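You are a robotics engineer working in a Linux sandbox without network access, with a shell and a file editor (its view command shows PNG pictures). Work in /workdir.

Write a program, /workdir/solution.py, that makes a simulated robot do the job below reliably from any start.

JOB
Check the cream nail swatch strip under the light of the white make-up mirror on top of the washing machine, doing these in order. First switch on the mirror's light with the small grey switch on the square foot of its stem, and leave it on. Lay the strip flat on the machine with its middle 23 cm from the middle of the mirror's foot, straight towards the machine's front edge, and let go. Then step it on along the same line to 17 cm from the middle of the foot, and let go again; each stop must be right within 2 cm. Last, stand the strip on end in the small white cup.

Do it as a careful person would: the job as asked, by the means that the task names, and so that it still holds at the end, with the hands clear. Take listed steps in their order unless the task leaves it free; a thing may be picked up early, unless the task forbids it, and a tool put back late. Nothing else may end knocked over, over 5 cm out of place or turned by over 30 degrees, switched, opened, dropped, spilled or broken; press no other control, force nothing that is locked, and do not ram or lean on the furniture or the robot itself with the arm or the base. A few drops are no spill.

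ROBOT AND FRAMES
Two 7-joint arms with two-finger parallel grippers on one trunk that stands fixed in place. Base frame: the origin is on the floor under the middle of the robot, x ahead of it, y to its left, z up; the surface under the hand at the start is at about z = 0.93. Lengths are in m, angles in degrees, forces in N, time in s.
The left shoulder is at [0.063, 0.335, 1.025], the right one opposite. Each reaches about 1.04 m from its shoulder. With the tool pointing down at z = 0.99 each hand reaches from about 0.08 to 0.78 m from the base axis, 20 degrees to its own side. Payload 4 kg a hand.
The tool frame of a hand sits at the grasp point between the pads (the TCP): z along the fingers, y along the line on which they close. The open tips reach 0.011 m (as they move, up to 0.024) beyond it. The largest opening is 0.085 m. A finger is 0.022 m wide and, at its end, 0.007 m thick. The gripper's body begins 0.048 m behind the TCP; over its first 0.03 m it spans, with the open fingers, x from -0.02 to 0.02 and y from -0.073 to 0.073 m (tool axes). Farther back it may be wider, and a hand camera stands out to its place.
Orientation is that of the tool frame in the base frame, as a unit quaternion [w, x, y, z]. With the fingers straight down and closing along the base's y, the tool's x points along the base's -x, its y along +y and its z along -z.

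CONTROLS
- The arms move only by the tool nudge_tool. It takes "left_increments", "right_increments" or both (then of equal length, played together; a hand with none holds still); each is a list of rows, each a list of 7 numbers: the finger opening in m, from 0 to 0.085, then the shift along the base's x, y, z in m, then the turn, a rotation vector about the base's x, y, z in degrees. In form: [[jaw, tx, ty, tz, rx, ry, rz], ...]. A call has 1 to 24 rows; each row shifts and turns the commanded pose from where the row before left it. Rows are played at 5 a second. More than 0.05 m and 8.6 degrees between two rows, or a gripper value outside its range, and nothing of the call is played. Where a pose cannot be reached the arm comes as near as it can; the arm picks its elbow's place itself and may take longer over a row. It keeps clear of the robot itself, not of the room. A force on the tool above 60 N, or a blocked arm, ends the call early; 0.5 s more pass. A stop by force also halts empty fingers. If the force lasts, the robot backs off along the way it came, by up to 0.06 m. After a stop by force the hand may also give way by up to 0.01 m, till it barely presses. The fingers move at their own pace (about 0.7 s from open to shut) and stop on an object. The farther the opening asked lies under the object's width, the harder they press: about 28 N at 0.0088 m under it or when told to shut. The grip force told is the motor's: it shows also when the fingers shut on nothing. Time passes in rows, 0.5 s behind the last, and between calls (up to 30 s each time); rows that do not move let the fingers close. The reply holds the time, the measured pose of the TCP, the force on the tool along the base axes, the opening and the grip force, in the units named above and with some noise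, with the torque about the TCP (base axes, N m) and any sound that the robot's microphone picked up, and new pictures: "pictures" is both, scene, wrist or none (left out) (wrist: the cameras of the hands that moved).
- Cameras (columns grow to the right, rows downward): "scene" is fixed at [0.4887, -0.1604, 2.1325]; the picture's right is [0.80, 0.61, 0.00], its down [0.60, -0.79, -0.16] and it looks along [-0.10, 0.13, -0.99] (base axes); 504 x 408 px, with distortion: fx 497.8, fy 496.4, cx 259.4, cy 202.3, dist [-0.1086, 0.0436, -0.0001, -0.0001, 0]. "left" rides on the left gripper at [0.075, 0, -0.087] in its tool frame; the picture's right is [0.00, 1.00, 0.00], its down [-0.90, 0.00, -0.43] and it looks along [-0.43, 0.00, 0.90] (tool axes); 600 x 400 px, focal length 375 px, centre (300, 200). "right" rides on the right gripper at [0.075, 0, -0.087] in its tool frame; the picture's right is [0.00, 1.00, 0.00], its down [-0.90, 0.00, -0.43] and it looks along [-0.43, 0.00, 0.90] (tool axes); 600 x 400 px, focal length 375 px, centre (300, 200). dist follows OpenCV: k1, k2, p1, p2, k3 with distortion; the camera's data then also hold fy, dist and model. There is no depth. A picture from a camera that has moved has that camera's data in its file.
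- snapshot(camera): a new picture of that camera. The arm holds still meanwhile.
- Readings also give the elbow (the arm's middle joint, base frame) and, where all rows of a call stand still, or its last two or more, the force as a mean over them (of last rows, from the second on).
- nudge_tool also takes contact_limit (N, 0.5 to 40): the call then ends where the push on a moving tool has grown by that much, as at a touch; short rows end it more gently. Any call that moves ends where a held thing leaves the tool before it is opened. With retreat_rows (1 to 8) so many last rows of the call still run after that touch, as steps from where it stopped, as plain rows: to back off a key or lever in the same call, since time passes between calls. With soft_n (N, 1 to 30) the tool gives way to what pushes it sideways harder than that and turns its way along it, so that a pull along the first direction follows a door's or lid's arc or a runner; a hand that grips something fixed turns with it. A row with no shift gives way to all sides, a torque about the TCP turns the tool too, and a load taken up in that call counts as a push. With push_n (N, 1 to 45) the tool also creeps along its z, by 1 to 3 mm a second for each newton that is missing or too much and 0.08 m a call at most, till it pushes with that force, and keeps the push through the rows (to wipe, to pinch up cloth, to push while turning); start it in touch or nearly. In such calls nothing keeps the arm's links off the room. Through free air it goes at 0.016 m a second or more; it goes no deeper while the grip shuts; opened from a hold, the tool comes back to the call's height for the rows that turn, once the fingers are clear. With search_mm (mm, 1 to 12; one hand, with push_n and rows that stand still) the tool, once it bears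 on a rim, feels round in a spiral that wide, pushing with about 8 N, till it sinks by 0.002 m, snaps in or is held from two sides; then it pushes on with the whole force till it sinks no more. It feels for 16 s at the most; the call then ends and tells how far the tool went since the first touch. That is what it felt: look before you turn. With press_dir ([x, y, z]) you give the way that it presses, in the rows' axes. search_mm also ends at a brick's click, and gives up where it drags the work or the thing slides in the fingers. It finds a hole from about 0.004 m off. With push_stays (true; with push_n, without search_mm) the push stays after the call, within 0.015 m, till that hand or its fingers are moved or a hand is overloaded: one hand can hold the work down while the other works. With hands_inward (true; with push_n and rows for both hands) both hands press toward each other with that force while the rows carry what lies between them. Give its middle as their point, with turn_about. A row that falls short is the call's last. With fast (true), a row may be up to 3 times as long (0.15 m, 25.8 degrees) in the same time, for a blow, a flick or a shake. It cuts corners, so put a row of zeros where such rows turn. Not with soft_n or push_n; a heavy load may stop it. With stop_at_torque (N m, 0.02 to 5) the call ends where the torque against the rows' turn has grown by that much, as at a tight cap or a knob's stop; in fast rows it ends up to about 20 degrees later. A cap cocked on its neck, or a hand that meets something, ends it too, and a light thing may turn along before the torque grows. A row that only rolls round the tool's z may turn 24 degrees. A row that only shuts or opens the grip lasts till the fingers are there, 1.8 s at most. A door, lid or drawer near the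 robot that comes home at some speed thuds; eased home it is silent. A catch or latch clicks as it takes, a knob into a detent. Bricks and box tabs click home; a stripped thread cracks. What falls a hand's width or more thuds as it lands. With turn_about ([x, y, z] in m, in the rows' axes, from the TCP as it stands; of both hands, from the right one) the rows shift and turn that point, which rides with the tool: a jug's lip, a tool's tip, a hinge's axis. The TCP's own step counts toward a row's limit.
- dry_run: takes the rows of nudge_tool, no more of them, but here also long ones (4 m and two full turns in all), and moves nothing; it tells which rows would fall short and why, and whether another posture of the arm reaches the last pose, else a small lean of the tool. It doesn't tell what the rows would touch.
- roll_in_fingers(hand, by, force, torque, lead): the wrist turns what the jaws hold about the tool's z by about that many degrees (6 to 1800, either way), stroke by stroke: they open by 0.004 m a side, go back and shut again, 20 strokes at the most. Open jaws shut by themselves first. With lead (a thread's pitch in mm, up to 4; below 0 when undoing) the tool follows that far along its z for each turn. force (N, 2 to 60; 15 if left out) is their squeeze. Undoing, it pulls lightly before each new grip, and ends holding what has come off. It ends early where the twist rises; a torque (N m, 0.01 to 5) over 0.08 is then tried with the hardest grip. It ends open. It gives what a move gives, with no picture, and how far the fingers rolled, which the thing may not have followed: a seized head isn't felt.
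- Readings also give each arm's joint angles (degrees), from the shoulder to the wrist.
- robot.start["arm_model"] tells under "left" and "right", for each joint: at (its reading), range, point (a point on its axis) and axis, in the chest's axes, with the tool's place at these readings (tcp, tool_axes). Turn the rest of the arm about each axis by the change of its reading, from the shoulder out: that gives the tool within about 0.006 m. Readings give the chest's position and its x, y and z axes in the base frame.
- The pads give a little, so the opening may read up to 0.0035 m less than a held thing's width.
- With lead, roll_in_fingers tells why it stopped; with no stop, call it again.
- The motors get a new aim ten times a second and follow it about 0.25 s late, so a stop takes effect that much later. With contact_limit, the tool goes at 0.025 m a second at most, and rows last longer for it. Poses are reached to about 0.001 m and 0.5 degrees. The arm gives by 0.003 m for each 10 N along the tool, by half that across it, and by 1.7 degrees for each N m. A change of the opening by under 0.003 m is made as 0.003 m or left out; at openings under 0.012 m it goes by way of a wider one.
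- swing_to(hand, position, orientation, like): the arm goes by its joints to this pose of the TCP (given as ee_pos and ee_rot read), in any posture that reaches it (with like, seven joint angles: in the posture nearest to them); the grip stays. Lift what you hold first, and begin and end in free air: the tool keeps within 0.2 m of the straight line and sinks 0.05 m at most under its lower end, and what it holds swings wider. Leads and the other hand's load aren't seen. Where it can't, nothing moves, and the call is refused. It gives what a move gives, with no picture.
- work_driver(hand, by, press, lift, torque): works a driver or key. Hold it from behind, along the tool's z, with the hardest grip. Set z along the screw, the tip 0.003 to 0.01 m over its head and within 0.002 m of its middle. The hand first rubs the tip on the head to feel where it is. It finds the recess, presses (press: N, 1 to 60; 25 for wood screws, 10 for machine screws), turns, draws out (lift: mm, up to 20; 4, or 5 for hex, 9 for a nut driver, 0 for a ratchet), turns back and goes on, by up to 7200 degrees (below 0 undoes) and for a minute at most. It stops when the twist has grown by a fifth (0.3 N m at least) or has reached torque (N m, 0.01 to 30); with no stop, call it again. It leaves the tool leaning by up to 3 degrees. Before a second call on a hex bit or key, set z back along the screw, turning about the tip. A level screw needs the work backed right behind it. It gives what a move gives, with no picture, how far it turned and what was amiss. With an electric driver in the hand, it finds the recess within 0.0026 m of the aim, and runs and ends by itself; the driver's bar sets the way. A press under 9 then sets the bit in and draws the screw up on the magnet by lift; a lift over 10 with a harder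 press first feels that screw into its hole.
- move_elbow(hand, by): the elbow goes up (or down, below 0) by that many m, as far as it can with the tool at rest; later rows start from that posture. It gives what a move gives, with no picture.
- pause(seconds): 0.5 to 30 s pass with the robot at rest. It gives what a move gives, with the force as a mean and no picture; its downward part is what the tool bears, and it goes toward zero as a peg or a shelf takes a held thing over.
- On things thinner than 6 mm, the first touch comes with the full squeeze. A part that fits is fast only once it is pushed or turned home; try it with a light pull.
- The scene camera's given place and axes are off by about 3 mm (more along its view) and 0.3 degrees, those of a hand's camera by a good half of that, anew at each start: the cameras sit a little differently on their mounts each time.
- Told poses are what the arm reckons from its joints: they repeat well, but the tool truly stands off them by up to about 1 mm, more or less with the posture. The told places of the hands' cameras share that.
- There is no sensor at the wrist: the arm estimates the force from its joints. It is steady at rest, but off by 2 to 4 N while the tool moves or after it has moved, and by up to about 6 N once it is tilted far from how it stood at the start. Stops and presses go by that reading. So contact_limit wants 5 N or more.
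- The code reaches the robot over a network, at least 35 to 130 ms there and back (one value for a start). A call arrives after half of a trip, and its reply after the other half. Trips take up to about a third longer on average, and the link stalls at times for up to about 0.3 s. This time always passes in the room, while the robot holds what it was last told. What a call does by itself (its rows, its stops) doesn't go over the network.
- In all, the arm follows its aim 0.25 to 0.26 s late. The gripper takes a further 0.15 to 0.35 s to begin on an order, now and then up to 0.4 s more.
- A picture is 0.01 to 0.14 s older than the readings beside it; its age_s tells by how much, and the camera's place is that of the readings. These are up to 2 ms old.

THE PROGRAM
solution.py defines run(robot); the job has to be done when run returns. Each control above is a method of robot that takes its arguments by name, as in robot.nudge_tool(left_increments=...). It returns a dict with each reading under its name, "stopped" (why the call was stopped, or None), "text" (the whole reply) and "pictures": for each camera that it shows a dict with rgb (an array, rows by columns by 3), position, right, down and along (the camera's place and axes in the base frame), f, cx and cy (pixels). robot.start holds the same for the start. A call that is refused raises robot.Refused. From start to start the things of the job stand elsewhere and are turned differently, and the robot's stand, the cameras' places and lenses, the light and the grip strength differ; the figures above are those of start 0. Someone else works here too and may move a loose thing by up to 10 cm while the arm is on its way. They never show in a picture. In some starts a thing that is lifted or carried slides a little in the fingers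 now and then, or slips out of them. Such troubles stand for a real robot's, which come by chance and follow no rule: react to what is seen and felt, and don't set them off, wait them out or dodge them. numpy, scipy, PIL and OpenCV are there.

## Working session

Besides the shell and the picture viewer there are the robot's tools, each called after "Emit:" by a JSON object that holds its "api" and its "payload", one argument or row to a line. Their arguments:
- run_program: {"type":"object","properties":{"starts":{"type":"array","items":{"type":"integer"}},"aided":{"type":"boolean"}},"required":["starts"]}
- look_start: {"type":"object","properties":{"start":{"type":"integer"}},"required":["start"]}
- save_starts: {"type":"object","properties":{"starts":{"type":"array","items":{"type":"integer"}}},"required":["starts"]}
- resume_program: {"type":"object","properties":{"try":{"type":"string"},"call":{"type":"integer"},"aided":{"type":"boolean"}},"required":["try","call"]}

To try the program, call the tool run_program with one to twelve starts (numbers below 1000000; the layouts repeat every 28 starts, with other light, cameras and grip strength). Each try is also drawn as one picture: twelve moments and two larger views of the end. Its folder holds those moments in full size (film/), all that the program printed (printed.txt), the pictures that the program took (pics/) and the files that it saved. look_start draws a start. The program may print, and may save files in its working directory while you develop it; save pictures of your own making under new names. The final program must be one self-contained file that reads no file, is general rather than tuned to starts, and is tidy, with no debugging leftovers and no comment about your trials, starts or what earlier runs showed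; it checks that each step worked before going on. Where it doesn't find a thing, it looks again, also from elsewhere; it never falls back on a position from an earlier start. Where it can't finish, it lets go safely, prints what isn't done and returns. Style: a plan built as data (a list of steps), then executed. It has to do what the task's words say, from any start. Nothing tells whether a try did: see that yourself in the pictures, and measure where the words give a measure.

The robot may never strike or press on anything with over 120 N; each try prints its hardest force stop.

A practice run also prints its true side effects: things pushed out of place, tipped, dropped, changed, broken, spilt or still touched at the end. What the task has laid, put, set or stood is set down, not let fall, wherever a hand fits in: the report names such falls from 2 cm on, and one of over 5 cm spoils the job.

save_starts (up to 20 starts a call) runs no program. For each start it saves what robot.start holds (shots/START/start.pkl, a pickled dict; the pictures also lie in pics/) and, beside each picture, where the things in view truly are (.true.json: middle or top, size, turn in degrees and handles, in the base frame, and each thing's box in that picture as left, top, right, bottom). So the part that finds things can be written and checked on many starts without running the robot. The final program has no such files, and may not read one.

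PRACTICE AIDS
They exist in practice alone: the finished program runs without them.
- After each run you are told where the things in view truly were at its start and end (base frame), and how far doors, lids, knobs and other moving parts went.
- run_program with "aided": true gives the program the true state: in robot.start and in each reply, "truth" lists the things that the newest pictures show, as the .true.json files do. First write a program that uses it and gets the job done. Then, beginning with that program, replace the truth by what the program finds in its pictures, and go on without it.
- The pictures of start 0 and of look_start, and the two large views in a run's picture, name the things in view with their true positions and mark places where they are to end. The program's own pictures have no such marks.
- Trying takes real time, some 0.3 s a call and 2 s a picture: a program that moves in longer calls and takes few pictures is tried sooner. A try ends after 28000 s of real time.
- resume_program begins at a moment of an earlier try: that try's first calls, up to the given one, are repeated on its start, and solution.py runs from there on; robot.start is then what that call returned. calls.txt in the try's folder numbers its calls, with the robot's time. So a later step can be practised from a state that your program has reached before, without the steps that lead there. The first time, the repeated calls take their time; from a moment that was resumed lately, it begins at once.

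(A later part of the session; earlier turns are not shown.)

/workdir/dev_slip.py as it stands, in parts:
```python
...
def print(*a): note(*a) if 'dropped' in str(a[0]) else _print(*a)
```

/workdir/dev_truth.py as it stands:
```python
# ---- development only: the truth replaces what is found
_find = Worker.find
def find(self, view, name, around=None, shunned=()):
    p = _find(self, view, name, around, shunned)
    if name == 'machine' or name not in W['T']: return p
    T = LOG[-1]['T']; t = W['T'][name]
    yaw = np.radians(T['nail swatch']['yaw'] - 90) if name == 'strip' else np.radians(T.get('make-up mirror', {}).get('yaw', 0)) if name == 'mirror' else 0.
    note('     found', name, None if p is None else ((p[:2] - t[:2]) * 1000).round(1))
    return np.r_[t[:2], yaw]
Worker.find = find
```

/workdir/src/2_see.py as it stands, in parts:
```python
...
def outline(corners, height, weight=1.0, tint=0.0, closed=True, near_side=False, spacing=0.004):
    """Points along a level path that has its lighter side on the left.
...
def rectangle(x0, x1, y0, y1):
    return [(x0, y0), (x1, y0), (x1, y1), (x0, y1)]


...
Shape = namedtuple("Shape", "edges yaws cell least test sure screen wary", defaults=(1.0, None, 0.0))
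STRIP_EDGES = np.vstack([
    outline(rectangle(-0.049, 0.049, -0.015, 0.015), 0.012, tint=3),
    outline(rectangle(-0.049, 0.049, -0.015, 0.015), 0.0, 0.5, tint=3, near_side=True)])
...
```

```bash
cd /workdir; cat mk.sh; ./mk.sh final; cp -r src src_v2; wc -l solution.py; awk 'length>106{print FILENAME": "FNR": "length}' solution.py; grep -n -i "trial\|debug\|start [0-9]\|earlier\|truth\|open(\|pickle\|TODO" solution.py; python3 -m pyflakes solution.py 2>&1 | head; python3 - <<'E'
import ast,re
s=open('/workdir/solution.py').read(); t=ast.parse(s)
names=set()
for n in ast.walk(t):
    if isinstance(n,(ast.FunctionDef,ast.ClassDef)): names.add(n.name)
for n in t.body:
    if isinstance(n,ast.Assign):
        for x in ast.walk(n.targets[0]):
            if isinstance(x,ast.Name): names.add(x.id)
print('used once:',[n for n in names if len(re.findall(r'\b'+n+r'\b',s))<2])
E
sed -n '/^# edges: outline rows/,/^Sighting/p' solution.py
```

```text
#!/bin/sh
cd /workdir; cat src/*.py > lib.py
if [ "$1" = final ]; then cp lib.py solution.py; elif [ "$1" = truth ]; then cat lib.py dev.py dev_truth.py > solution.py; else cat lib.py dev.py > solution.py; fi
python -c "import solution"; wc -l lib.py
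1178 lib.py
1178 solution.py
solution.py: 295: 108
python3.13: No module named pyflakes
used once: ['run']
# edges: outline rows; yaws: the turns to try; cell: how finely to search; least: the
# lowest fits believed, of the whole outline and of its weakest side; test: a colour
# check, which isn't needed where the weakest side fits better than sure; screen: corners
# of a part of the thing that may hide its outline; wary: how much better the outline has
# to fit for the share of it that is hidden.
Shape = namedtuple("Shape", "edges yaws cell least test sure screen wary", defaults=(1.0, None, 0.0))

STRIP_EDGES = np.vstack([
    outline(rectangle(-0.049, 0.049, -0.015, 0.015), 0.012, tint=3),
    outline(rectangle(-0.049, 0.049, -0.015, 0.015), 0.0, 0.5, tint=3, near_side=True)])
LABEL_EDGES = outline(rectangle(-0.0445, -0.0145, -0.012, 0.012), 0.015, 0.8, tint=-3)

SHAPES = {
    "machine": Shape(outline([(0.4, 0.325), (0, 0.325), (0, -0.325), (0.4, -0.325)], 0.0,
                             closed=False, spacing=0.01),
                     np.radians(np.arange(-30, 31, 1.5)), 0.005, (0.4, 0.1), looks_white),
    "mirror": Shape(np.vstack([
        outline(rectangle(0.030, 0.046, -0.048, -0.020)[::-1], 0.029, 2.5),
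        outline([(-0.062, -0.057), (-0.040, -0.057), (-0.040, -0.065), (-0.020, -0.065),
                 (-0.020, -0.057), (0.001, -0.057), (0.001, -0.013), (-0.062, -0.013)], 0.027),
        outline([(0.005, -0.057), (0.069, -0.057), (0.069, -0.011), (0.005, -0.011)], 0.019, 0.6,
                closed=False),
        outline(rectangle(-0.070, 0.069, -0.007, 0.056), 0.019, 0.6),
    ]), np.radians(np.arange(-180, 180, 5)), 0.002, (0.44, 0.0), looks_like_mirror, 0.58, HEAD, 0.33),
    "pot": Shape(outline(circle(0.022)[::-1], 0.018), np.zeros(1), 0.002, (0.4, 0.0), looks_red),
    "cup": Shape(outline(circle(0.0266)[::-1], CUP_HEIGHT), np.zeros(1), 0.002,
                 (0.67, 0.35), looks_like_cup),
    "strip": Shape(np.vstack([STRIP_EDGES, LABEL_EDGES]), np.radians(np.arange(-180, 180, 5)), 0.002,
                   (0.46, -0.15), looks_cream, 0.58, wary=0.2),
}
# How a strip that has fallen may lie.
STRIP_FACE_DOWN = Shape(STRIP_EDGES, np.radians(np.arange(-90, 90, 5)), 0.002,
                        (0.64, 0.2), None, 0.2, wary=0.4)
STRIP_ON_SIDE = Shape(outline(rectangle(-0.0485, 0.0485, -0.006, 0.006), 0.0295, tint=3),
                      np.radians(np.arange(-90, 90, 5)), 0.002, (0.56, 0.38), looks_cream_on_side, wary=0.4)

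Sighting = namedtuple("Sighting", "shape place fit weakest seen")
```

```bash
cd /workdir; python3 - <<'E'
p='src/2_see.py'; s=open(p).read()
old=s[s.index('STRIP_FACE_DOWN = '):s.index('Sighting = namedtuple')]
new='''STRIP_FACE_DOWN = Shape(STRIP_EDGES, np.radians(np.arange(-90, 90, 5)), 0.002,
                        (0.64, 0.2), test=None, sure=0.2, wary=0.4)
STRIP_ON_SIDE = Shape(outline(rectangle(-0.0485, 0.0485, -0.006, 0.006), 0.0295, tint=3),
                      np.radians(np.arange(-90, 90, 5)), 0.002,
                      (0.56, 0.38), looks_cream_on_side, wary=0.4)

'''
open(p,'w').write(s.replace(old,new))
E
./mk.sh final; rm -rf src_v2; cp -r src src_v2; awk 'length>106{print FNR": "length}' solution.py; md5sum solution.py; cat stops.py
```

```text
1179 lib.py
a9546edea8969d75cf3390ac7160b9cf  solution.py
"""stops.py RUN start:x:y ...  (x, y: true switch middle at the end) -> where the strip lay in the program's hand pictures"""
import sys, glob, json, os, numpy as np, cv2
from lib import *
run = sys.argv[1]
for arg in sys.argv[2:]:
    s, x, y = arg.split(':'); sw = np.array([float(x), float(y)])
    goals = {d: sw + [-0.037 - d / 100, 0.028] for d in (23, 17)}
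    d = f'runs/{int(run):03d}_start{s}'; out = []
    files = sorted(glob.glob(d + '/pics/*.png'))
    for k, f in enumerate(files):
        # the look after letting go is the hand picture that comes right before a scene picture
        if 'scene' in f or k < 3 or k + 1 >= len(files) or 'scene' not in files[k + 1]: continue
        p = json.load(open(f[:-3] + 'json')); p['rgb'] = cv2.imread(f)[..., ::-1]
        v = View(p); g = (goals[23] + goals[17]) / 2
        if v.eye[2] > 1.25: continue
        ss = sightings(v, SHAPES['strip'], square(g, 0.06))
        if ss:
            pl = ss[0].place; dd = min(goals, key=lambda d: apart(goals[d], pl))
            out.append(f"{os.path.basename(f)[:5]} {dd}cm off {1000 * apart(goals[dd], pl):.0f}mm")
    print(s, ' | '.join(out))
```

Emit:
{"api": "run_program", "payload": {
  "starts": [1417,1421,1408,1402,1413,1427,1400,1403,1404,1405,1419,1420],
  "aided": false
}}

```text
start 1417: the program ran to its end; ended at 172 s after 84 calls; force stops 0; side effects: none; picture: runs/020_start1417/film.png
truly, at the start (base frame, m): mirror light switch middle [0.739, -0.021, 0.958], turned to -0.0 degrees (shut 0.0, open 24.0); nail swatch middle [0.348, -0.25, 0.937], turned 90.0 degrees; washer top top [0.625, -0.025, 0.93], turned -90.0 degrees; rinsing cup middle [0.359, 0.081, 0.968], turned 112.0 degrees; gel polish pot middle [0.521, -0.31, 0.939], turned 0.0 degrees; washer soap drawer middle [0.377, 0.191, 0.85], slid to 0.0 (shut 0.0, open 0.2); washer power button middle [0.294, -0.205, 0.84], slid to -0.0 (shut 0.0, open 0.002); washer program dial middle [0.286, -0.02, 0.856], turned to -0.0 degrees (shut 0.0, open 315.0); make-up mirror head middle [0.702, 0.038, 1.13], turned to 0.0 degrees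 (shut 0.0, open 60.0); washer start button middle [0.294, -0.31, 0.84], slid to -0.0 (shut 0.0, open 0.002); make-up mirror lid middle [0.672, -0.024, 0.956], turned to -0.0 degrees (shut 0.0, open 92.0)
truly, at the end (base frame, m): mirror light switch middle [0.739, -0.019, 0.958], turned to 24.0 degrees (shut 0.0, open 24.0); nail swatch middle [0.358, 0.086, 0.989], turned 10.0 degrees; washer top top [0.625, -0.025, 0.93], turned -90.0 degrees; rinsing cup middle [0.359, 0.081, 0.968], turned 112.0 degrees; lint screen middle [0.45, -0.54, 0.954], turned 0.0 degrees; gel polish pot middle [0.521, -0.31, 0.939], turned 0.0 degrees; dryer water tank middle [0.368, -0.482, 0.848], slid to 0.0 (shut 0.0, open 0.2); washer soap drawer middle [0.377, 0.191, 0.85], slid to 0.0 (shut 0.0, open 0.2); water heater dial middle [0.435, 0.748, 0.96], turned to 90.0 degrees (shut 0.0, open 180.0); dryer program dial middle [0.286, -0.695, 0.856], turned to -0.0 degrees (shut 0.0, open 315.0)
truly, parts that move: mirror light switch turns from 0 (shut) to 24 (open) degrees: -0 at the start, -0 to 24 on the way, 24 at the end; washer soap drawer slides from 0 (shut) to 200 (open) mm: 0 at the start, 0 to 0 on the way, 0 at the end; washer power button slides from 0 (shut) to 2 (open) mm: -0 at the start, -0 to -0 on the way, -0 at the end; washer program dial turns from 0 (shut) to 315 (open) degrees: -0 at the start, -0 to -0 on the way, -0 at the end; make-up mirror head turns from 0 (shut) to 60 (open) degrees: 0 at the start, 0 to 0 on the way, 0 at the end; washer start button slides from 0 (shut) to 2 (open) mm: -0 at the start, -0 to -0 on the way, -0 at the end; make-up mirror lid turns from 0 (shut) to 92 (open) degrees: -0 at the start, -0 to -0 on the way, -0 at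 the end; water heater dial turns from 0 (shut) to 180 (open) degrees: 90 at the start, 90 to 90 on the way, 90 at the end
Done: switch on the mirror's light
Done: lay the strip 23 cm from the mirror's foot
Done: step the strip on to 17 cm from the mirror's foot
Done: stand the strip on end in the cup

start 1421: the program ran to its end; ended at 184 s after 80 calls; force stops 0; side effects: none; picture: runs/020_start1421/film.png
truly, at the start (base frame, m): mirror light switch middle [0.695, 0.08, 0.958], turned to -0.0 degrees (shut 0.0, open 24.0); nail swatch middle [0.464, 0.032, 0.937], turned 90.0 degrees; washer top top [0.625, 0.025, 0.93], turned -90.0 degrees; rinsing cup middle [0.331, 0.151, 0.968], turned 91.0 degrees; make-up mirror head middle [0.658, 0.139, 1.13], turned to 0.0 degrees (shut 0.0, open 60.0); washer program dial middle [0.286, 0.03, 0.856], turned to -0.0 degrees (shut 0.0, open 315.0); gel polish pot middle [0.519, -0.26, 0.939], turned 0.0 degrees; make-up mirror lid middle [0.628, 0.077, 0.956], turned to -0.0 degrees (shut 0.0, open 92.0); washer power button middle [0.294, -0.155, 0.84], slid to -0.0 (shut 0.0, open 0.002); washer soap drawer middle [0.377, 0.241, 0.85], slid to 0.0 (shut 0.0, open 0.2); make-up mirror middle [0.658, 0.113, 1.03], turned 0.0 degrees; washer start button middle [0.294, -0.26, 0.84], slid to -0.0 (shut 0.0, open 0.002)
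truly, at the end (base frame, m): mirror light switch middle [0.693, 0.076, 0.958], turned to 23.8 degrees (shut 0.0, open 24.0); nail swatch middle [0.333, 0.157, 0.989], turned 170.0 degrees; washer top top [0.625, 0.025, 0.93], turned -90.0 degrees; rinsing cup middle [0.331, 0.151, 0.968], turned 92.0 degrees; lint screen middle [0.45, -0.49, 0.954], turned 0.0 degrees; dryer water tank middle [0.368, -0.432, 0.848], slid to 0.0 (shut 0.0, open 0.2); gel polish pot middle [0.519, -0.26, 0.939], turned 0.0 degrees; lint ball middle [0.42, -0.65, 0.935], turned 150.0 degrees; washer soap drawer middle [0.377, 0.241, 0.85], slid to 0.0 (shut 0.0, open 0.2); dryer program dial middle [0.286, -0.645, 0.856], turned to -0.0 degrees (shut 0.0, open 315.0); make-up mirror head middle [0.659, 0.135, 1.13], turned to 0.0 degrees (shut 0.0, open 60.0); water heater dial middle [0.435, 0.798, 0.96], turned to 90.0 degrees (shut 0.0, open 180.0)
truly, parts that move: mirror light switch turns from 0 (shut) to 24 (open) degrees: -0 at the start, -0 to 23.9 on the way, 23.8 at the end; make-up mirror head turns from 0 (shut) to 60 (open) degrees: 0 at the start, 0 to 0 on the way, 0 at the end; washer program dial turns from 0 (shut) to 315 (open) degrees: -0 at the start, -0 to -0 on the way, -0 at the end; make-up mirror lid turns from 0 (shut) to 92 (open) degrees: -0 at the start, -0 to -0 on the way, -0 at the end; washer power button slides from 0 (shut) to 2 (open) mm: -0 at the start, -0 to -0 on the way, -0 at the end; washer soap drawer slides from 0 (shut) to 200 (open) mm: 0 at the start, 0 to 0 on the way, 0 at the end; washer start button slides from 0 (shut) to 2 (open) mm: -0 at the start, -0 to -0 on the way, -0 at the end; water heater dial turns from 0 (shut)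 to 180 (open) degrees: 90 at the start, 90 to 90 on the way, 90 at the end
Done: switch on the mirror's light
Done: lay the strip 23 cm from the mirror's foot
Done: step the strip on to 17 cm from the mirror's foot
Done: stand the strip on end in the cup

start 1408: the program ran to its end; ended at 170 s after 74 calls; force stops 0; side effects: none; picture: runs/020_start1408/film.png
truly, at the start (base frame, m): mirror light switch middle [0.919, -0.045, 0.958], turned to -0.0 degrees (shut 0.0, open 24.0); nail swatch middle [0.439, 0.079, 0.937], turned 90.0 degrees; washer top top [0.675, 0.025, 0.93], turned -90.0 degrees; rinsing cup middle [0.584, 0.1, 0.968], turned 178.0 degrees; washer power button middle [0.344, -0.155, 0.84], slid to -0.0 (shut 0.0, open 0.002); washer soap drawer middle [0.427, 0.241, 0.85], slid to 0.0 (shut 0.0, open 0.2); washer program dial middle [0.336, 0.03, 0.856], turned to -0.0 degrees (shut 0.0, open 315.0); washer start button middle [0.344, -0.26, 0.84], slid to -0.0 (shut 0.0, open 0.002); gel polish pot middle [0.663, -0.26, 0.939], turned 0.0 degrees
truly, at the end (base frame, m): mirror light switch middle [0.919, -0.043, 0.958], turned to 24.0 degrees (shut 0.0, open 24.0); nail swatch middle [0.587, 0.101, 0.989], turned -10.0 degrees; washer top top [0.675, 0.025, 0.93], turned -90.0 degrees; rinsing cup middle [0.584, 0.1, 0.968], turned 178.0 degrees; lint screen middle [0.5, -0.49, 0.954], turned 0.0 degrees; dryer water tank middle [0.418, -0.432, 0.848], slid to 0.0 (shut 0.0, open 0.2); lint ball middle [0.47, -0.65, 0.935], turned 150.0 degrees; lint ball middle [0.44, -0.69, 0.935], turned 0.0 degrees; washer soap drawer middle [0.427, 0.241, 0.85], slid to 0.0 (shut 0.0, open 0.2); dryer program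 dial middle [0.336, -0.645, 0.856], turned to -0.0 degrees (shut 0.0, open 315.0); lint ball middle [0.57, -0.68, 0.935], turned 100.0 degrees; lint ball middle [0.5, -0.73, 0.935], turned 50.0 degrees; gel polish pot middle [0.663, -0.26, 0.939], turned 0.0 degrees
truly, parts that move: mirror light switch turns from 0 (shut) to 24 (open) degrees: -0 at the start, -0 to 24 on the way, 24 at the end; washer power button slides from 0 (shut) to 2 (open) mm: -0 at the start, -0 to -0 on the way, -0 at the end; washer soap drawer slides from 0 (shut) to 200 (open) mm: 0 at the start, 0 to 0 on the way, 0 at the end; washer program dial turns from 0 (shut) to 315 (open) degrees: -0 at the start, -0 to -0 on the way, -0 at the end; washer start button slides from 0 (shut) to 2 (open) mm: -0 at the start, -0 to -0 on the way, -0 at the end; dryer water tank slides from 0 (shut) to 200 (open) mm: 0 at the start, 0 to 0 on the way, 0 at the end; dryer program dial turns from 0 (shut) to 315 (open) degrees: -0 at the start, -0 to -0 on the way, -0 at the end; make-up mirror lid turns from 0 (shut) to 92 (open) degrees: -0 at the start, -0 to -0 on the way, -0 at the end
Done: switch on the mirror's light
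Done: lay the strip 23 cm from the mirror's foot
Done: step the strip on to 17 cm from the mirror's foot
Done: stand the strip on end in the cup

start 1402: the program ran to its end; ended at 188 s after 77 calls; force stops 0; side effects: none; picture: runs/020_start1402/film.png
truly, at the start (base frame, m): mirror light switch middle [0.716, 0.011, 0.958], turned to -0.0 degrees (shut 0.0, open 24.0); nail swatch middle [0.587, -0.238, 0.937], turned 90.0 degrees; washer top top [0.625, -0.075, 0.93], turned -90.0 degrees; rinsing cup middle [0.341, 0.082, 0.968], turned -164.0 degrees; make-up mirror head middle [0.679, 0.07, 1.13], turned to 0.0 degrees (shut 0.0, open 60.0); washer soap drawer middle [0.377, 0.141, 0.85], slid to 0.0 (shut 0.0, open 0.2); washer program dial middle [0.286, -0.07, 0.856], turned to -0.0 degrees (shut 0.0, open 315.0); washer power button middle [0.294, -0.255, 0.84], slid to -0.0 (shut 0.0, open 0.002); gel polish pot middle [0.532, -0.36, 0.939], turned 0.0 degrees; make-up mirror lid middle [0.649, 0.008, 0.956], turned to -0.0 degrees (shut 0.0, open 92.0); washer start button middle [0.294, -0.36, 0.84], slid to -0.0 (shut 0.0, open 0.002); make-up mirror middle [0.679, 0.044, 1.03], turned 0.0 degrees
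truly, at the end (base frame, m): mirror light switch middle [0.716, 0.013, 0.958], turned to 24.0 degrees (shut 0.0, open 24.0); nail swatch middle [0.339, 0.081, 0.989], turned 30.0 degrees; washer top top [0.625, -0.075, 0.93], turned -90.0 degrees; rinsing cup middle [0.341, 0.082, 0.968], turned -164.0 degrees; gel polish pot middle [0.532, -0.36, 0.939], turned 0.0 degrees; lint screen middle [0.45, -0.59, 0.954], turned 0.0 degrees; dryer water tank middle [0.368, -0.532, 0.848], slid to 0.0 (shut 0.0, open 0.2); water heater dial middle [0.435, 0.698, 0.96], turned to 90.0 degrees (shut 0.0, open 180.0); washer soap drawer middle [0.377, 0.141, 0.85], slid to 0.0 (shut 0.0, open 0.2); lint ball middle [0.39, -0.79, 0.935], turned 0.0 degrees; dryer program dial middle [0.286, -0.745, 0.856], turned to -0.0 degrees (shut 0.0, open 315.0)
truly, parts that move: mirror light switch turns from 0 (shut) to 24 (open) degrees: -0 at the start, -0 to 24 on the way, 24 at the end; make-up mirror head turns from 0 (shut) to 60 (open) degrees: 0 at the start, 0 to 0 on the way, 0 at the end; washer soap drawer slides from 0 (shut) to 200 (open) mm: 0 at the start, 0 to 0 on the way, 0 at the end; washer program dial turns from 0 (shut) to 315 (open) degrees: -0 at the start, -0 to -0 on the way, -0 at the end; washer power button slides from 0 (shut) to 2 (open) mm: -0 at the start, -0 to -0 on the way, -0 at the end; make-up mirror lid turns from 0 (shut) to 92 (open) degrees: -0 at the start, -0 to -0 on the way, -0 at the end; washer start button slides from 0 (shut) to 2 (open) mm: -0 at the start, -0 to -0 on the way, -0 at the end; water heater dial turns from 0 (shut) to 180 (open) degrees: 90 at the start, 90 to 90 on the way, 90 at the end
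Done: switch on the mirror's light
Done: lay the strip 23 cm from the mirror's foot
Done: step the strip on to 17 cm from the mirror's foot
Done: stand the strip on end in the cup

start 1413: the program ran to its end; ended at 177 s after 78 calls; force stops 0; side effects: none; picture: runs/020_start1413/film.png
truly, at the start (base frame, m): mirror light switch middle [0.684, -0.096, 0.958], turned to -0.0 degrees (shut 0.0, open 24.0); nail swatch middle [0.633, -0.155, 0.937], turned 90.0 degrees; washer top top [0.675, -0.025, 0.93], turned -90.0 degrees; rinsing cup middle [0.436, 0.208, 0.968], turned 159.0 degrees; make-up mirror head middle [0.647, -0.037, 1.13], turned to 0.0 degrees (shut 0.0, open 60.0); washer power button middle [0.344, -0.205, 0.84], slid to -0.0 (shut 0.0, open 0.002); washer program dial middle [0.336, -0.02, 0.856], turned to -0.0 degrees (shut 0.0, open 315.0); washer soap drawer middle [0.427, 0.191, 0.85], slid to 0.0 (shut 0.0, open 0.2); make-up mirror lid middle [0.617, -0.099, 0.956], turned to -0.0 degrees (shut 0.0, open 92.0); washer start button middle [0.344, -0.31, 0.84], slid to -0.0 (shut 0.0, open 0.002); make-up mirror middle [0.647, -0.063, 1.03], turned 0.0 degrees
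truly, at the end (base frame, m): mirror light switch middle [0.684, -0.094, 0.958], turned to 24.0 degrees (shut 0.0, open 24.0); nail swatch middle [0.438, 0.206, 0.989], turned 30.0 degrees; washer top top [0.675, -0.025, 0.93], turned -90.0 degrees; rinsing cup middle [0.436, 0.208, 0.968], turned 159.0 degrees; lint screen middle [0.5, -0.54, 0.954], turned 0.0 degrees; dryer water tank middle [0.418, -0.482, 0.848], slid to 0.0 (shut 0.0, open 0.2); washer soap drawer middle [0.427, 0.191, 0.85], slid to 0.0 (shut 0.0, open 0.2); lint ball middle [0.44, -0.74, 0.935], turned 0.0 degrees; dryer program dial middle [0.336, -0.695, 0.856], turned to -0.0 degrees (shut 0.0, open 315.0)
truly, parts that move: mirror light switch turns from 0 (shut) to 24 (open) degrees: -0 at the start, -0 to 24 on the way, 24 at the end; make-up mirror head turns from 0 (shut) to 60 (open) degrees: 0 at the start, 0 to 0 on the way, 0 at the end; washer power button slides from 0 (shut) to 2 (open) mm: -0 at the start, -0 to -0 on the way, -0 at the end; washer program dial turns from 0 (shut) to 315 (open) degrees: -0 at the start, -0 to -0 on the way, -0 at the end; washer soap drawer slides from 0 (shut) to 200 (open) mm: 0 at the start, 0 to 0 on the way, 0 at the end; make-up mirror lid turns from 0 (shut) to 92 (open) degrees: -0 at the start, -0 to -0 on the way, -0 at the end; washer start button slides from 0 (shut) to 2 (open) mm: -0 at the start, -0 to -0 on the way, -0 at the end; dryer water tank slides from 0 (shut) to 200 (open) mm: 0 at the start, 0 to 0 on the way, 0 at the end
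Done: switch on the mirror's light
Done: lay the strip 23 cm from the mirror's foot
Done: step the strip on to 17 cm from the mirror's foot
Done: stand the strip on end in the cup

start 1427: the program ran to its end; ended at 189 s after 83 calls; force stops 0; side effects: none; picture: runs/020_start1427/film.png
truly, at the start (base frame, m): mirror light switch middle [0.901, -0.055, 0.958], turned to -0.0 degrees (shut 0.0, open 24.0); nail swatch middle [0.523, -0.091, 0.937], turned 90.0 degrees; washer top top [0.625, -0.025, 0.93], turned -90.0 degrees; rinsing cup middle [0.481, 0.124, 0.968], turned -60.0 degrees; washer soap drawer middle [0.377, 0.191, 0.85], slid to 0.0 (shut 0.0, open 0.2); washer power button middle [0.294, -0.205, 0.84], slid to -0.0 (shut 0.0, open 0.002); washer program dial middle [0.286, -0.02, 0.856], turned to -0.0 degrees (shut 0.0, open 315.0); washer start button middle [0.294, -0.31, 0.84], slid to -0.0 (shut 0.0, open 0.002); gel polish pot middle [0.64, -0.31, 0.939], turned 0.0 degrees
truly, at the end (base frame, m): mirror light switch middle [0.902, -0.053, 0.958], turned to 24.0 degrees (shut 0.0, open 24.0); nail swatch middle [0.479, 0.124, 0.989], turned -10.0 degrees; washer top top [0.625, -0.025, 0.93], turned -90.0 degrees; rinsing cup middle [0.481, 0.124, 0.968], turned -60.0 degrees; lint screen middle [0.45, -0.54, 0.954], turned 0.0 degrees; dryer water tank middle [0.368, -0.482, 0.848], slid to 0.0 (shut 0.0, open 0.2); washer soap drawer middle [0.377, 0.191, 0.85], slid to 0.0 (shut 0.0, open 0.2); gel polish pot middle [0.64, -0.31, 0.939], turned 0.0 degrees; water heater dial middle [0.435, 0.748, 0.96], turned to 90.0 degrees (shut 0.0, open 180.0); dryer program dial middle [0.286, -0.695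, 0.856], turned to -0.0 degrees (shut 0.0, open 315.0)
truly, parts that move: mirror light switch turns from 0 (shut) to 24 (open) degrees: -0 at the start, -0 to 24 on the way, 24 at the end; washer soap drawer slides from 0 (shut) to 200 (open) mm: 0 at the start, 0 to 0 on the way, 0 at the end; washer power button slides from 0 (shut) to 2 (open) mm: -0 at the start, -0 to -0 on the way, -0 at the end; washer program dial turns from 0 (shut) to 315 (open) degrees: -0 at the start, -0 to -0 on the way, -0 at the end; washer start button slides from 0 (shut) to 2 (open) mm: -0 at the start, -0 to -0 on the way, -0 at the end; water heater dial turns from 0 (shut) to 180 (open) degrees: 90 at the start, 90 to 90 on the way, 90 at the end; dryer water tank slides from 0 (shut) to 200 (open) mm: 0 at the start, 0 to 0 on the way, 0 at the end; make-up mirror lid turns from 0 (shut) to 92 (open) degrees: -0 at the start, -0 to -0 on the way, -0 at the end
Done: switch on the mirror's light
Done: lay the strip 23 cm from the mirror's foot
Done: step the strip on to 17 cm from the mirror's foot
Done: stand the strip on end in the cup

start 1400: the program ran to its end; ended at 153 s after 74 calls; force stops 0; side effects: none; picture: runs/020_start1400/film.png
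truly, at the start (base frame, m): mirror light switch middle [0.7, -0.114, 0.958], turned to -0.0 degrees (shut 0.0, open 24.0); nail swatch middle [0.368, -0.072, 0.937], turned 90.0 degrees; washer top top [0.625, -0.025, 0.93], turned -90.0 degrees; rinsing cup middle [0.507, 0.134, 0.968], turned 37.0 degrees; make-up mirror head middle [0.663, -0.055, 1.13], turned to 0.0 degrees (shut 0.0, open 60.0); washer soap drawer middle [0.377, 0.191, 0.85], slid to 0.0 (shut 0.0, open 0.2); washer power button middle [0.294, -0.205, 0.84], slid to -0.0 (shut 0.0, open 0.002); gel polish pot middle [0.57, -0.283, 0.939], turned 0.0 degrees; washer program dial middle [0.286, -0.02, 0.856], turned to -0.0 degrees (shut 0.0, open 315.0); make-up mirror lid middle [0.633, -0.117, 0.956], turned to -0.0 degrees (shut 0.0, open 92.0); washer start button middle [0.294, -0.31, 0.84], slid to -0.0 (shut 0.0, open 0.002); make-up mirror middle [0.663, -0.081, 1.03], turned 0.0 degrees
truly, at the end (base frame, m): mirror light switch middle [0.7, -0.112, 0.958], turned to 24.0 degrees (shut 0.0, open 24.0); nail swatch middle [0.506, 0.133, 0.989], turned -50.0 degrees; washer top top [0.625, -0.025, 0.93], turned -90.0 degrees; rinsing cup middle [0.507, 0.134, 0.968], turned 37.0 degrees; lint screen middle [0.45, -0.54, 0.954], turned 0.0 degrees; dryer water tank middle [0.368, -0.482, 0.848], slid to 0.0 (shut 0.0, open 0.2); gel polish pot middle [0.57, -0.283, 0.939], turned 0.0 degrees; lint ball middle [0.42, -0.7, 0.935], turned 150.0 degrees; washer soap drawer middle [0.377, 0.191, 0.85], slid to 0.0 (shut 0.0, open 0.2); water heater dial middle [0.435, 0.748, 0.96], turned to 90.0 degrees (shut 0.0, open 180.0); dryer program dial middle [0.286, -0.695, 0.856],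 turned to -0.0 degrees (shut 0.0, open 315.0)
truly, parts that move: mirror light switch turns from 0 (shut) to 24 (open) degrees: -0 at the start, -0 to 24 on the way, 24 at the end; make-up mirror head turns from 0 (shut) to 60 (open) degrees: 0 at the start, 0 to 0 on the way, 0 at the end; washer soap drawer slides from 0 (shut) to 200 (open) mm: 0 at the start, 0 to 0 on the way, 0 at the end; washer power button slides from 0 (shut) to 2 (open) mm: -0 at the start, -0 to -0 on the way, -0 at the end; washer program dial turns from 0 (shut) to 315 (open) degrees: -0 at the start, -0 to -0 on the way, -0 at the end; make-up mirror lid turns from 0 (shut) to 92 (open) degrees: -0 at the start, -0 to -0 on the way, -0 at the end; washer start button slides from 0 (shut) to 2 (open) mm: -0 at the start, -0 to -0 on the way, -0 at the end; water heater dial turns from 0 (shut) to 180 (open) degrees: 90 at the start, 90 to 90 on the way, 90 at the end
Done: switch on the mirror's light
Done: lay the strip 23 cm from the mirror's foot
Done: step the strip on to 17 cm from the mirror's foot
Done: stand the strip on end in the cup

start 1403: the program ran to its end; ended at 156 s after 71 calls; force stops 0; side effects: none; picture: runs/020_start1403/film.png
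truly, at the start (base frame, m): mirror light switch middle [0.94, -0.098, 0.958], turned to -0.0 degrees (shut 0.0, open 24.0); nail swatch middle [0.549, -0.33, 0.937], turned 90.0 degrees; washer top top [0.725, -0.025, 0.93], turned -90.0 degrees; rinsing cup middle [0.453, 0.216, 0.968], turned -112.0 degrees; washer program dial middle [0.386, -0.02, 0.856], turned to -0.0 degrees (shut 0.0, open 315.0); washer soap drawer middle [0.477, 0.191, 0.85], slid to 0.0 (shut 0.0, open 0.2); washer power button middle [0.394, -0.205, 0.84], slid to -0.0 (shut 0.0, open 0.002); washer start button middle [0.394, -0.31, 0.84], slid to -0.0 (shut 0.0, open 0.002); gel polish pot middle [0.67, -0.208, 0.939], turned 0.0 degrees
truly, at the end (base frame, m): mirror light switch middle [0.94, -0.097, 0.958], turned to 24.0 degrees (shut 0.0, open 24.0); nail swatch middle [0.452, 0.219, 0.989], turned -10.0 degrees; washer top top [0.725, -0.025, 0.93], turned -90.0 degrees; rinsing cup middle [0.453, 0.216, 0.968], turned -111.0 degrees; lint screen middle [0.55, -0.54, 0.954], turned 0.0 degrees; washer start button middle [0.394, -0.31, 0.84], slid to -0.0 (shut 0.0, open 0.002); dryer water tank middle [0.468, -0.482, 0.848], slid to 0.0 (shut 0.0, open 0.2); washer power button middle [0.394, -0.205, 0.84], slid to -0.0 (shut 0.0, open 0.002); washer soap drawer middle [0.477, 0.191, 0.85], slid to 0.0 (shut 0.0, open 0.2); dryer program dial middle [0.386, -0.695, 0.856], turned to -0.0 degrees (shut 0.0, open 315.0)
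truly, parts that move: mirror light switch turns from 0 (shut) to 24 (open) degrees: -0 at the start, -0 to 24 on the way, 24 at the end; washer program dial turns from 0 (shut) to 315 (open) degrees: -0 at the start, -0 to -0 on the way, -0 at the end; washer soap drawer slides from 0 (shut) to 200 (open) mm: 0 at the start, 0 to 0 on the way, 0 at the end; washer power button slides from 0 (shut) to 2 (open) mm: -0 at the start, -0 to -0 on the way, -0 at the end; washer start button slides from 0 (shut) to 2 (open) mm: -0 at the start, -0 to -0 on the way, -0 at the end; dryer water tank slides from 0 (shut) to 200 (open) mm: 0 at the start, 0 to 0 on the way, 0 at the end; dryer program dial turns from 0 (shut) to 315 (open) degrees: -0 at the start, -0 to -0 on the way, -0 at the end; make-up mirror lid turns from 0 (shut) to 92 (open) degrees: -0 at the start, -0 to -0 on the way, -0 at the end
Done: switch on the mirror's light
Done: lay the strip 23 cm from the mirror's foot
Done: step the strip on to 17 cm from the mirror's foot
Done: stand the strip on end in the cup

start 1404: the program ran to its end; ended at 161 s after 74 calls; force stops 0; side effects: none; picture: runs/020_start1404/film.png
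truly, at the start (base frame, m): mirror light switch middle [0.904, -0.075, 0.958], turned to -0.0 degrees (shut 0.0, open 24.0); nail swatch middle [0.779, -0.194, 0.937], turned 90.0 degrees; washer top top [0.675, -0.025, 0.93], turned -90.0 degrees; rinsing cup middle [0.834, 0.167, 0.968], turned -16.0 degrees; washer power button middle [0.344, -0.205, 0.84], slid to -0.0 (shut 0.0, open 0.002); washer soap drawer middle [0.427, 0.191, 0.85], slid to 0.0 (shut 0.0, open 0.2); washer program dial middle [0.336, -0.02, 0.856], turned to -0.0 degrees (shut 0.0, open 315.0); washer start button middle [0.344, -0.31, 0.84], slid to -0.0 (shut 0.0, open 0.002)
truly, at the end (base frame, m): mirror light switch middle [0.904, -0.073, 0.958], turned to 24.0 degrees (shut 0.0, open 24.0); nail swatch middle [0.835, 0.167, 0.989], turned -130.0 degrees; washer top top [0.675, -0.025, 0.93], turned -90.0 degrees; rinsing cup middle [0.834, 0.167, 0.968], turned -16.0 degrees; lint screen middle [0.5, -0.54, 0.954], turned 0.0 degrees; dryer water tank middle [0.418, -0.482, 0.848], slid to 0.0 (shut 0.0, open 0.2); lint ball middle [0.47, -0.7, 0.935], turned 150.0 degrees; washer soap drawer middle [0.427, 0.191, 0.85], slid to 0.0 (shut 0.0, open 0.2); dryer program dial middle [0.336, -0.695, 0.856], turned to -0.0 degrees (shut 0.0, open 315.0); water heater dial middle [0.485, 0.748, 0.96], turned to 90.0 degrees (shut 0.0, open 180.0); lint ball middle [0.57, -0.73, 0.935], turned 100.0 degrees
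truly, parts that move: mirror light switch turns from 0 (shut) to 24 (open) degrees: -0 at the start, -0 to 24 on the way, 24 at the end; washer power button slides from 0 (shut) to 2 (open) mm: -0 at the start, -0 to -0 on the way, -0 at the end; washer soap drawer slides from 0 (shut) to 200 (open) mm: 0 at the start, 0 to 0 on the way, 0 at the end; washer program dial turns from 0 (shut) to 315 (open) degrees: -0 at the start, -0 to -0 on the way, -0 at the end; washer start button slides from 0 (shut) to 2 (open) mm: -0 at the start, -0 to -0 on the way, -0 at the end; water heater dial turns from 0 (shut) to 180 (open) degrees: 90 at the start, 90 to 90 on the way, 90 at the end; dryer water tank slides from 0 (shut) to 200 (open) mm: 0 at the start, 0 to 0 on the way, 0 at the end; make-up mirror lid turns from 0 (shut) to 92 (open) degrees: -0 at the start, -0 to -0 on the way, -0 at the end
Done: switch on the mirror's light
Done: lay the strip 23 cm from the mirror's foot
Done: step the strip on to 17 cm from the mirror's foot
Done: stand the strip on end in the cup

start 1405: the program ran to its end; ended at 193 s after 78 calls; force stops 0; side effects: none; picture: runs/020_start1405/film.png
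truly, at the start (base frame, m): mirror light switch middle [0.708, 0.168, 0.958], turned to -0.0 degrees (shut 0.0, open 24.0); nail swatch middle [0.356, -0.311, 0.937], turned 90.0 degrees; washer top top [0.625, -0.025, 0.93], turned -90.0 degrees; rinsing cup middle [0.406, -0.065, 0.968], turned 93.0 degrees; gel polish pot middle [0.531, -0.31, 0.939], turned 0.0 degrees; make-up mirror head middle [0.671, 0.227, 1.13], turned to 0.0 degrees (shut 0.0, open 60.0); washer program dial middle [0.286, -0.02, 0.856], turned to -0.0 degrees (shut 0.0, open 315.0); washer power button middle [0.294, -0.205, 0.84], slid to -0.0 (shut 0.0, open 0.002); washer soap drawer middle [0.377, 0.191, 0.85], slid to 0.0 (shut 0.0, open 0.2); washer start button middle [0.294, -0.31, 0.84], slid to -0.0 (shut 0.0, open 0.002); make-up mirror lid middle [0.641, 0.165, 0.956], turned to -0.0 degrees (shut 0.0, open 92.0); make-up mirror middle [0.671, 0.201, 1.03], turned 0.0 degrees
truly, at the end (base frame, m): mirror light switch middle [0.708, 0.169, 0.958], turned to 24.0 degrees (shut 0.0, open 24.0); nail swatch middle [0.407, -0.066, 0.989], turned -170.0 degrees; washer top top [0.625, -0.025, 0.93], turned -90.0 degrees; rinsing cup middle [0.406, -0.065, 0.968], turned 93.0 degrees; lint screen middle [0.45, -0.54, 0.954], turned 0.0 degrees; gel polish pot middle [0.531, -0.31, 0.939], turned 0.0 degrees; dryer water tank middle [0.368, -0.482, 0.848], slid to 0.0 (shut 0.0, open 0.2); washer soap drawer middle [0.377, 0.191, 0.85], slid to 0.0 (shut 0.0, open 0.2); make-up mirror head middle [0.671, 0.226, 1.13], turned to 0.0 degrees (shut 0.0, open 60.0); water heater dial middle [0.435, 0.748, 0.96], turned to 90.0 degrees (shut 0.0, open 180.0); dryer program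 dial middle [0.286, -0.695, 0.856], turned to -0.0 degrees (shut 0.0, open 315.0); make-up mirror lid middle [0.641, 0.165, 0.956], turned to -0.0 degrees (shut 0.0, open 92.0); make-up mirror middle [0.671, 0.2, 1.03], turned 0.0 degrees
truly, parts that move: mirror light switch turns from 0 (shut) to 24 (open) degrees: -0 at the start, -0 to 24 on the way, 24 at the end; make-up mirror head turns from 0 (shut) to 60 (open) degrees: 0 at the start, 0 to 0 on the way, 0 at the end; washer program dial turns from 0 (shut) to 315 (open) degrees: -0 at the start, -0 to -0 on the way, -0 at the end; washer power button slides from 0 (shut) to 2 (open) mm: -0 at the start, -0 to -0 on the way, -0 at the end; washer soap drawer slides from 0 (shut) to 200 (open) mm: 0 at the start, 0 to 0 on the way, 0 at the end; washer start button slides from 0 (shut) to 2 (open) mm: -0 at the start, -0 to -0 on the way, -0 at the end; make-up mirror lid turns from 0 (shut) to 92 (open) degrees: -0 at the start, -0 to -0 on the way, -0 at the end; water heater dial turns from 0 (shut) to 180 (open) degrees: 90 at the start, 90 to 90 on the way, 90 at the end
Done: switch on the mirror's light
Done: lay the strip 23 cm from the mirror's foot
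Done: step the strip on to 17 cm from the mirror's foot
Done: stand the strip on end in the cup

start 1419: the program ran to its end; ended at 167 s after 74 calls; force stops 0; side effects: none; picture: runs/020_start1419/film.png
truly, at the start (base frame, m): mirror light switch middle [0.818, -0.123, 0.958], turned to -0.0 degrees (shut 0.0, open 24.0); nail swatch middle [0.44, -0.041, 0.937], turned 90.0 degrees; washer top top [0.625, -0.075, 0.93], turned -90.0 degrees; rinsing cup middle [0.498, 0.135, 0.968], turned 165.0 degrees; washer program dial middle [0.286, -0.07, 0.856], turned to -0.0 degrees (shut 0.0, open 315.0); gel polish pot middle [0.57, -0.265, 0.939], turned 0.0 degrees; washer soap drawer middle [0.377, 0.141, 0.85], slid to 0.0 (shut 0.0, open 0.2); washer power button middle [0.294, -0.255, 0.84], slid to -0.0 (shut 0.0, open 0.002); washer start button middle [0.294, -0.36, 0.84], slid to -0.0 (shut 0.0, open 0.002); make-up mirror head middle [0.781, -0.064, 1.13], turned to 0.0 degrees (shut 0.0, open 60.0)
truly, at the end (base frame, m): mirror light switch middle [0.818, -0.122, 0.958], turned to 24.0 degrees (shut 0.0, open 24.0); nail swatch middle [0.498, 0.133, 0.989], turned -170.0 degrees; washer top top [0.625, -0.075, 0.93], turned -90.0 degrees; rinsing cup middle [0.498, 0.135, 0.968], turned 165.0 degrees; lint screen middle [0.45, -0.59, 0.954], turned 0.0 degrees; dryer water tank middle [0.368, -0.532, 0.848], slid to 0.0 (shut 0.0, open 0.2); water heater dial middle [0.435, 0.698, 0.96], turned to 90.0 degrees (shut 0.0, open 180.0); gel polish pot middle [0.57, -0.265, 0.939], turned 0.0 degrees; washer soap drawer middle [0.377, 0.141, 0.85], slid to 0.0 (shut 0.0, open 0.2); dryer program dial middle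 [0.286, -0.745, 0.856], turned to -0.0 degrees (shut 0.0, open 315.0)
truly, parts that move: mirror light switch turns from 0 (shut) to 24 (open) degrees: -0 at the start, -0 to 24 on the way, 24 at the end; washer program dial turns from 0 (shut) to 315 (open) degrees: -0 at the start, -0 to -0 on the way, -0 at the end; washer soap drawer slides from 0 (shut) to 200 (open) mm: 0 at the start, 0 to 0 on the way, 0 at the end; washer power button slides from 0 (shut) to 2 (open) mm: -0 at the start, -0 to -0 on the way, -0 at the end; washer start button slides from 0 (shut) to 2 (open) mm: -0 at the start, -0 to -0 on the way, -0 at the end; make-up mirror head turns from 0 (shut) to 60 (open) degrees: 0 at the start, 0 to 0 on the way, 0 at the end; water heater dial turns from 0 (shut) to 180 (open) degrees: 90 at the start, 90 to 90 on the way, 90 at the end; dryer water tank slides from 0 (shut) to 200 (open) mm: 0 at the start, 0 to 0 on the way, 0 at the end
Done: switch on the mirror's light
Done: lay the strip 23 cm from the mirror's foot
Done: step the strip on to 17 cm from the mirror's foot
Done: stand the strip on end in the cup

start 1420: the program ran to its end; ended at 157 s after 74 calls; force stops 0; side effects: none; picture: runs/020_start1420/film.png
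truly, at the start (base frame, m): mirror light switch middle [0.665, -0.197, 0.958], turned to -0.0 degrees (shut 0.0, open 24.0); nail swatch middle [0.558, -0.021, 0.937], turned 90.0 degrees; washer top top [0.675, -0.025, 0.93], turned -90.0 degrees; rinsing cup middle [0.486, 0.107, 0.968], turned 48.0 degrees; make-up mirror head middle [0.628, -0.138, 1.13], turned to 0.0 degrees (shut 0.0, open 60.0); make-up mirror lid middle [0.598, -0.2, 0.956], turned to -0.0 degrees (shut 0.0, open 92.0); washer power button middle [0.344, -0.205, 0.84], slid to -0.0 (shut 0.0, open 0.002); washer start button middle [0.344, -0.31, 0.84], slid to -0.0 (shut 0.0, open 0.002); make-up mirror middle [0.628, -0.164, 1.03], turned 0.0 degrees; washer program dial middle [0.336, -0.02, 0.856], turned to -0.0 degrees (shut 0.0, open 315.0); gel polish pot middle [0.667, -0.31, 0.939], turned 0.0 degrees; washer soap drawer middle [0.427, 0.191, 0.85], slid to 0.0 (shut 0.0, open 0.2); lint screen middle [0.5, -0.54, 0.954], turned 0.0 degrees; dryer water tank middle [0.418, -0.482, 0.848], slid to 0.0 (shut 0.0, open 0.2)
truly, at the end (base frame, m): mirror light switch middle [0.665, -0.195, 0.958], turned to 24.0 degrees (shut 0.0, open 24.0); nail swatch middle [0.483, 0.096, 0.989], turned 170.0 degrees; washer top top [0.675, -0.025, 0.93], turned -90.0 degrees; rinsing cup middle [0.485, 0.106, 0.968], turned 48.0 degrees; lint screen middle [0.5, -0.54, 0.954], turned 0.0 degrees; dryer water tank middle [0.418, -0.482, 0.848], slid to 0.0 (shut 0.0, open 0.2); washer soap drawer middle [0.427, 0.191, 0.85], slid to 0.0 (shut 0.0, open 0.2); make-up mirror lid middle [0.598, -0.2, 0.956], turned to -0.0 degrees (shut 0.0, open 92.0); dryer program dial middle [0.336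, -0.695, 0.856], turned to -0.0 degrees (shut 0.0, open 315.0); make-up mirror head middle [0.628, -0.138, 1.13], turned to 0.0 degrees (shut 0.0, open 60.0); water heater dial middle [0.485, 0.748, 0.96], turned to 90.0 degrees (shut 0.0, open 180.0); gel polish pot middle [0.667, -0.31, 0.939], turned 0.0 degrees; make-up mirror middle [0.628, -0.164, 1.03], turned 0.0 degrees
truly, parts that move: mirror light switch turns from 0 (shut) to 24 (open) degrees: -0 at the start, -0 to 24 on the way, 24 at the end; make-up mirror head turns from 0 (shut) to 60 (open) degrees: 0 at the start, 0 to 0 on the way, 0 at the end; make-up mirror lid turns from 0 (shut) to 92 (open) degrees: -0 at the start, -0 to -0 on the way, -0 at the end; washer power button slides from 0 (shut) to 2 (open) mm: -0 at the start, -0 to -0 on the way, -0 at the end; washer start button slides from 0 (shut) to 2 (open) mm: -0 at the start, -0 to -0 on the way, -0 at the end; washer program dial turns from 0 (shut) to 315 (open) degrees: -0 at the start, -0 to -0 on the way, -0 at the end; washer soap drawer slides from 0 (shut) to 200 (open) mm: 0 at the start, 0 to 0 on the way, 0 at the end; dryer water tank slides from 0 (shut) to 200 (open) mm: 0 at the start, 0 to 0 on the way, 0 at the end
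Done: switch on the mirror's light
Done: lay the strip 23 cm from the mirror's foot
Done: step the strip on to 17 cm from the mirror's foot
Done: stand the strip on end in the cup
```

```bash
cd /workdir; md5sum solution.py; export OMP_NUM_THREADS=1; sed -i 's/pl = ss\[0\].place/pl = max(ss, key=lambda s: s.fit + s.weakest \/ 2).place/' stops.py; python3 stops.py 20 1417:0.739:-0.019 1421:0.693:0.076 1408:0.919:-0.043 1402:0.716:0.013 1413:0.684:-0.094 1427:0.902:-0.053 1400:0.7:-0.112 1403:0.94:-0.097 1404:0.904:-0.073 1405:0.708:0.169 1419:0.818:-0.122 1420:0.665:-0.195
```

```text
a9546edea8969d75cf3390ac7160b9cf  solution.py
1417 055_r 23cm off 7mm | 076_r 17cm off 2mm | 084_r 17cm off 2mm
1421 042_l 23cm off 9mm | 067_r 17cm off 8mm | 079_l 17cm off 8mm
1408 041_l 23cm off 3mm | 062_l 17cm off 2mm | 073_r 17cm off 5mm
1402 040_r 23cm off 5mm | 066_l 17cm off 5mm | 078_r 17cm off 5mm
1413 044_r 23cm off 6mm | 071_l 17cm off 3mm | 079_l 17cm off 3mm
1427 041_l 23cm off 2mm | 062_l 17cm off 1mm | 084_r 23cm off 39mm
1400 042_l 23cm off 1mm | 063_l 17cm off 2mm | 072_l 17cm off 2mm
1403 040_r 23cm off 7mm | 061_r 17cm off 7mm | 070_r 17cm off 7mm
1404 039_r 23cm off 1mm | 063_l 17cm off 2mm | 071_l 17cm off 2mm
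1405 041_r 23cm off 1mm | 066_l 17cm off 3mm | 077_r 17cm off 3mm
1419 042_l 23cm off 4mm | 063_l 17cm off 3mm | 072_l 17cm off 4mm
1420 042_l 23cm off 4mm | 063_l 17cm off 3mm | 072_l 17cm off 3mm
```

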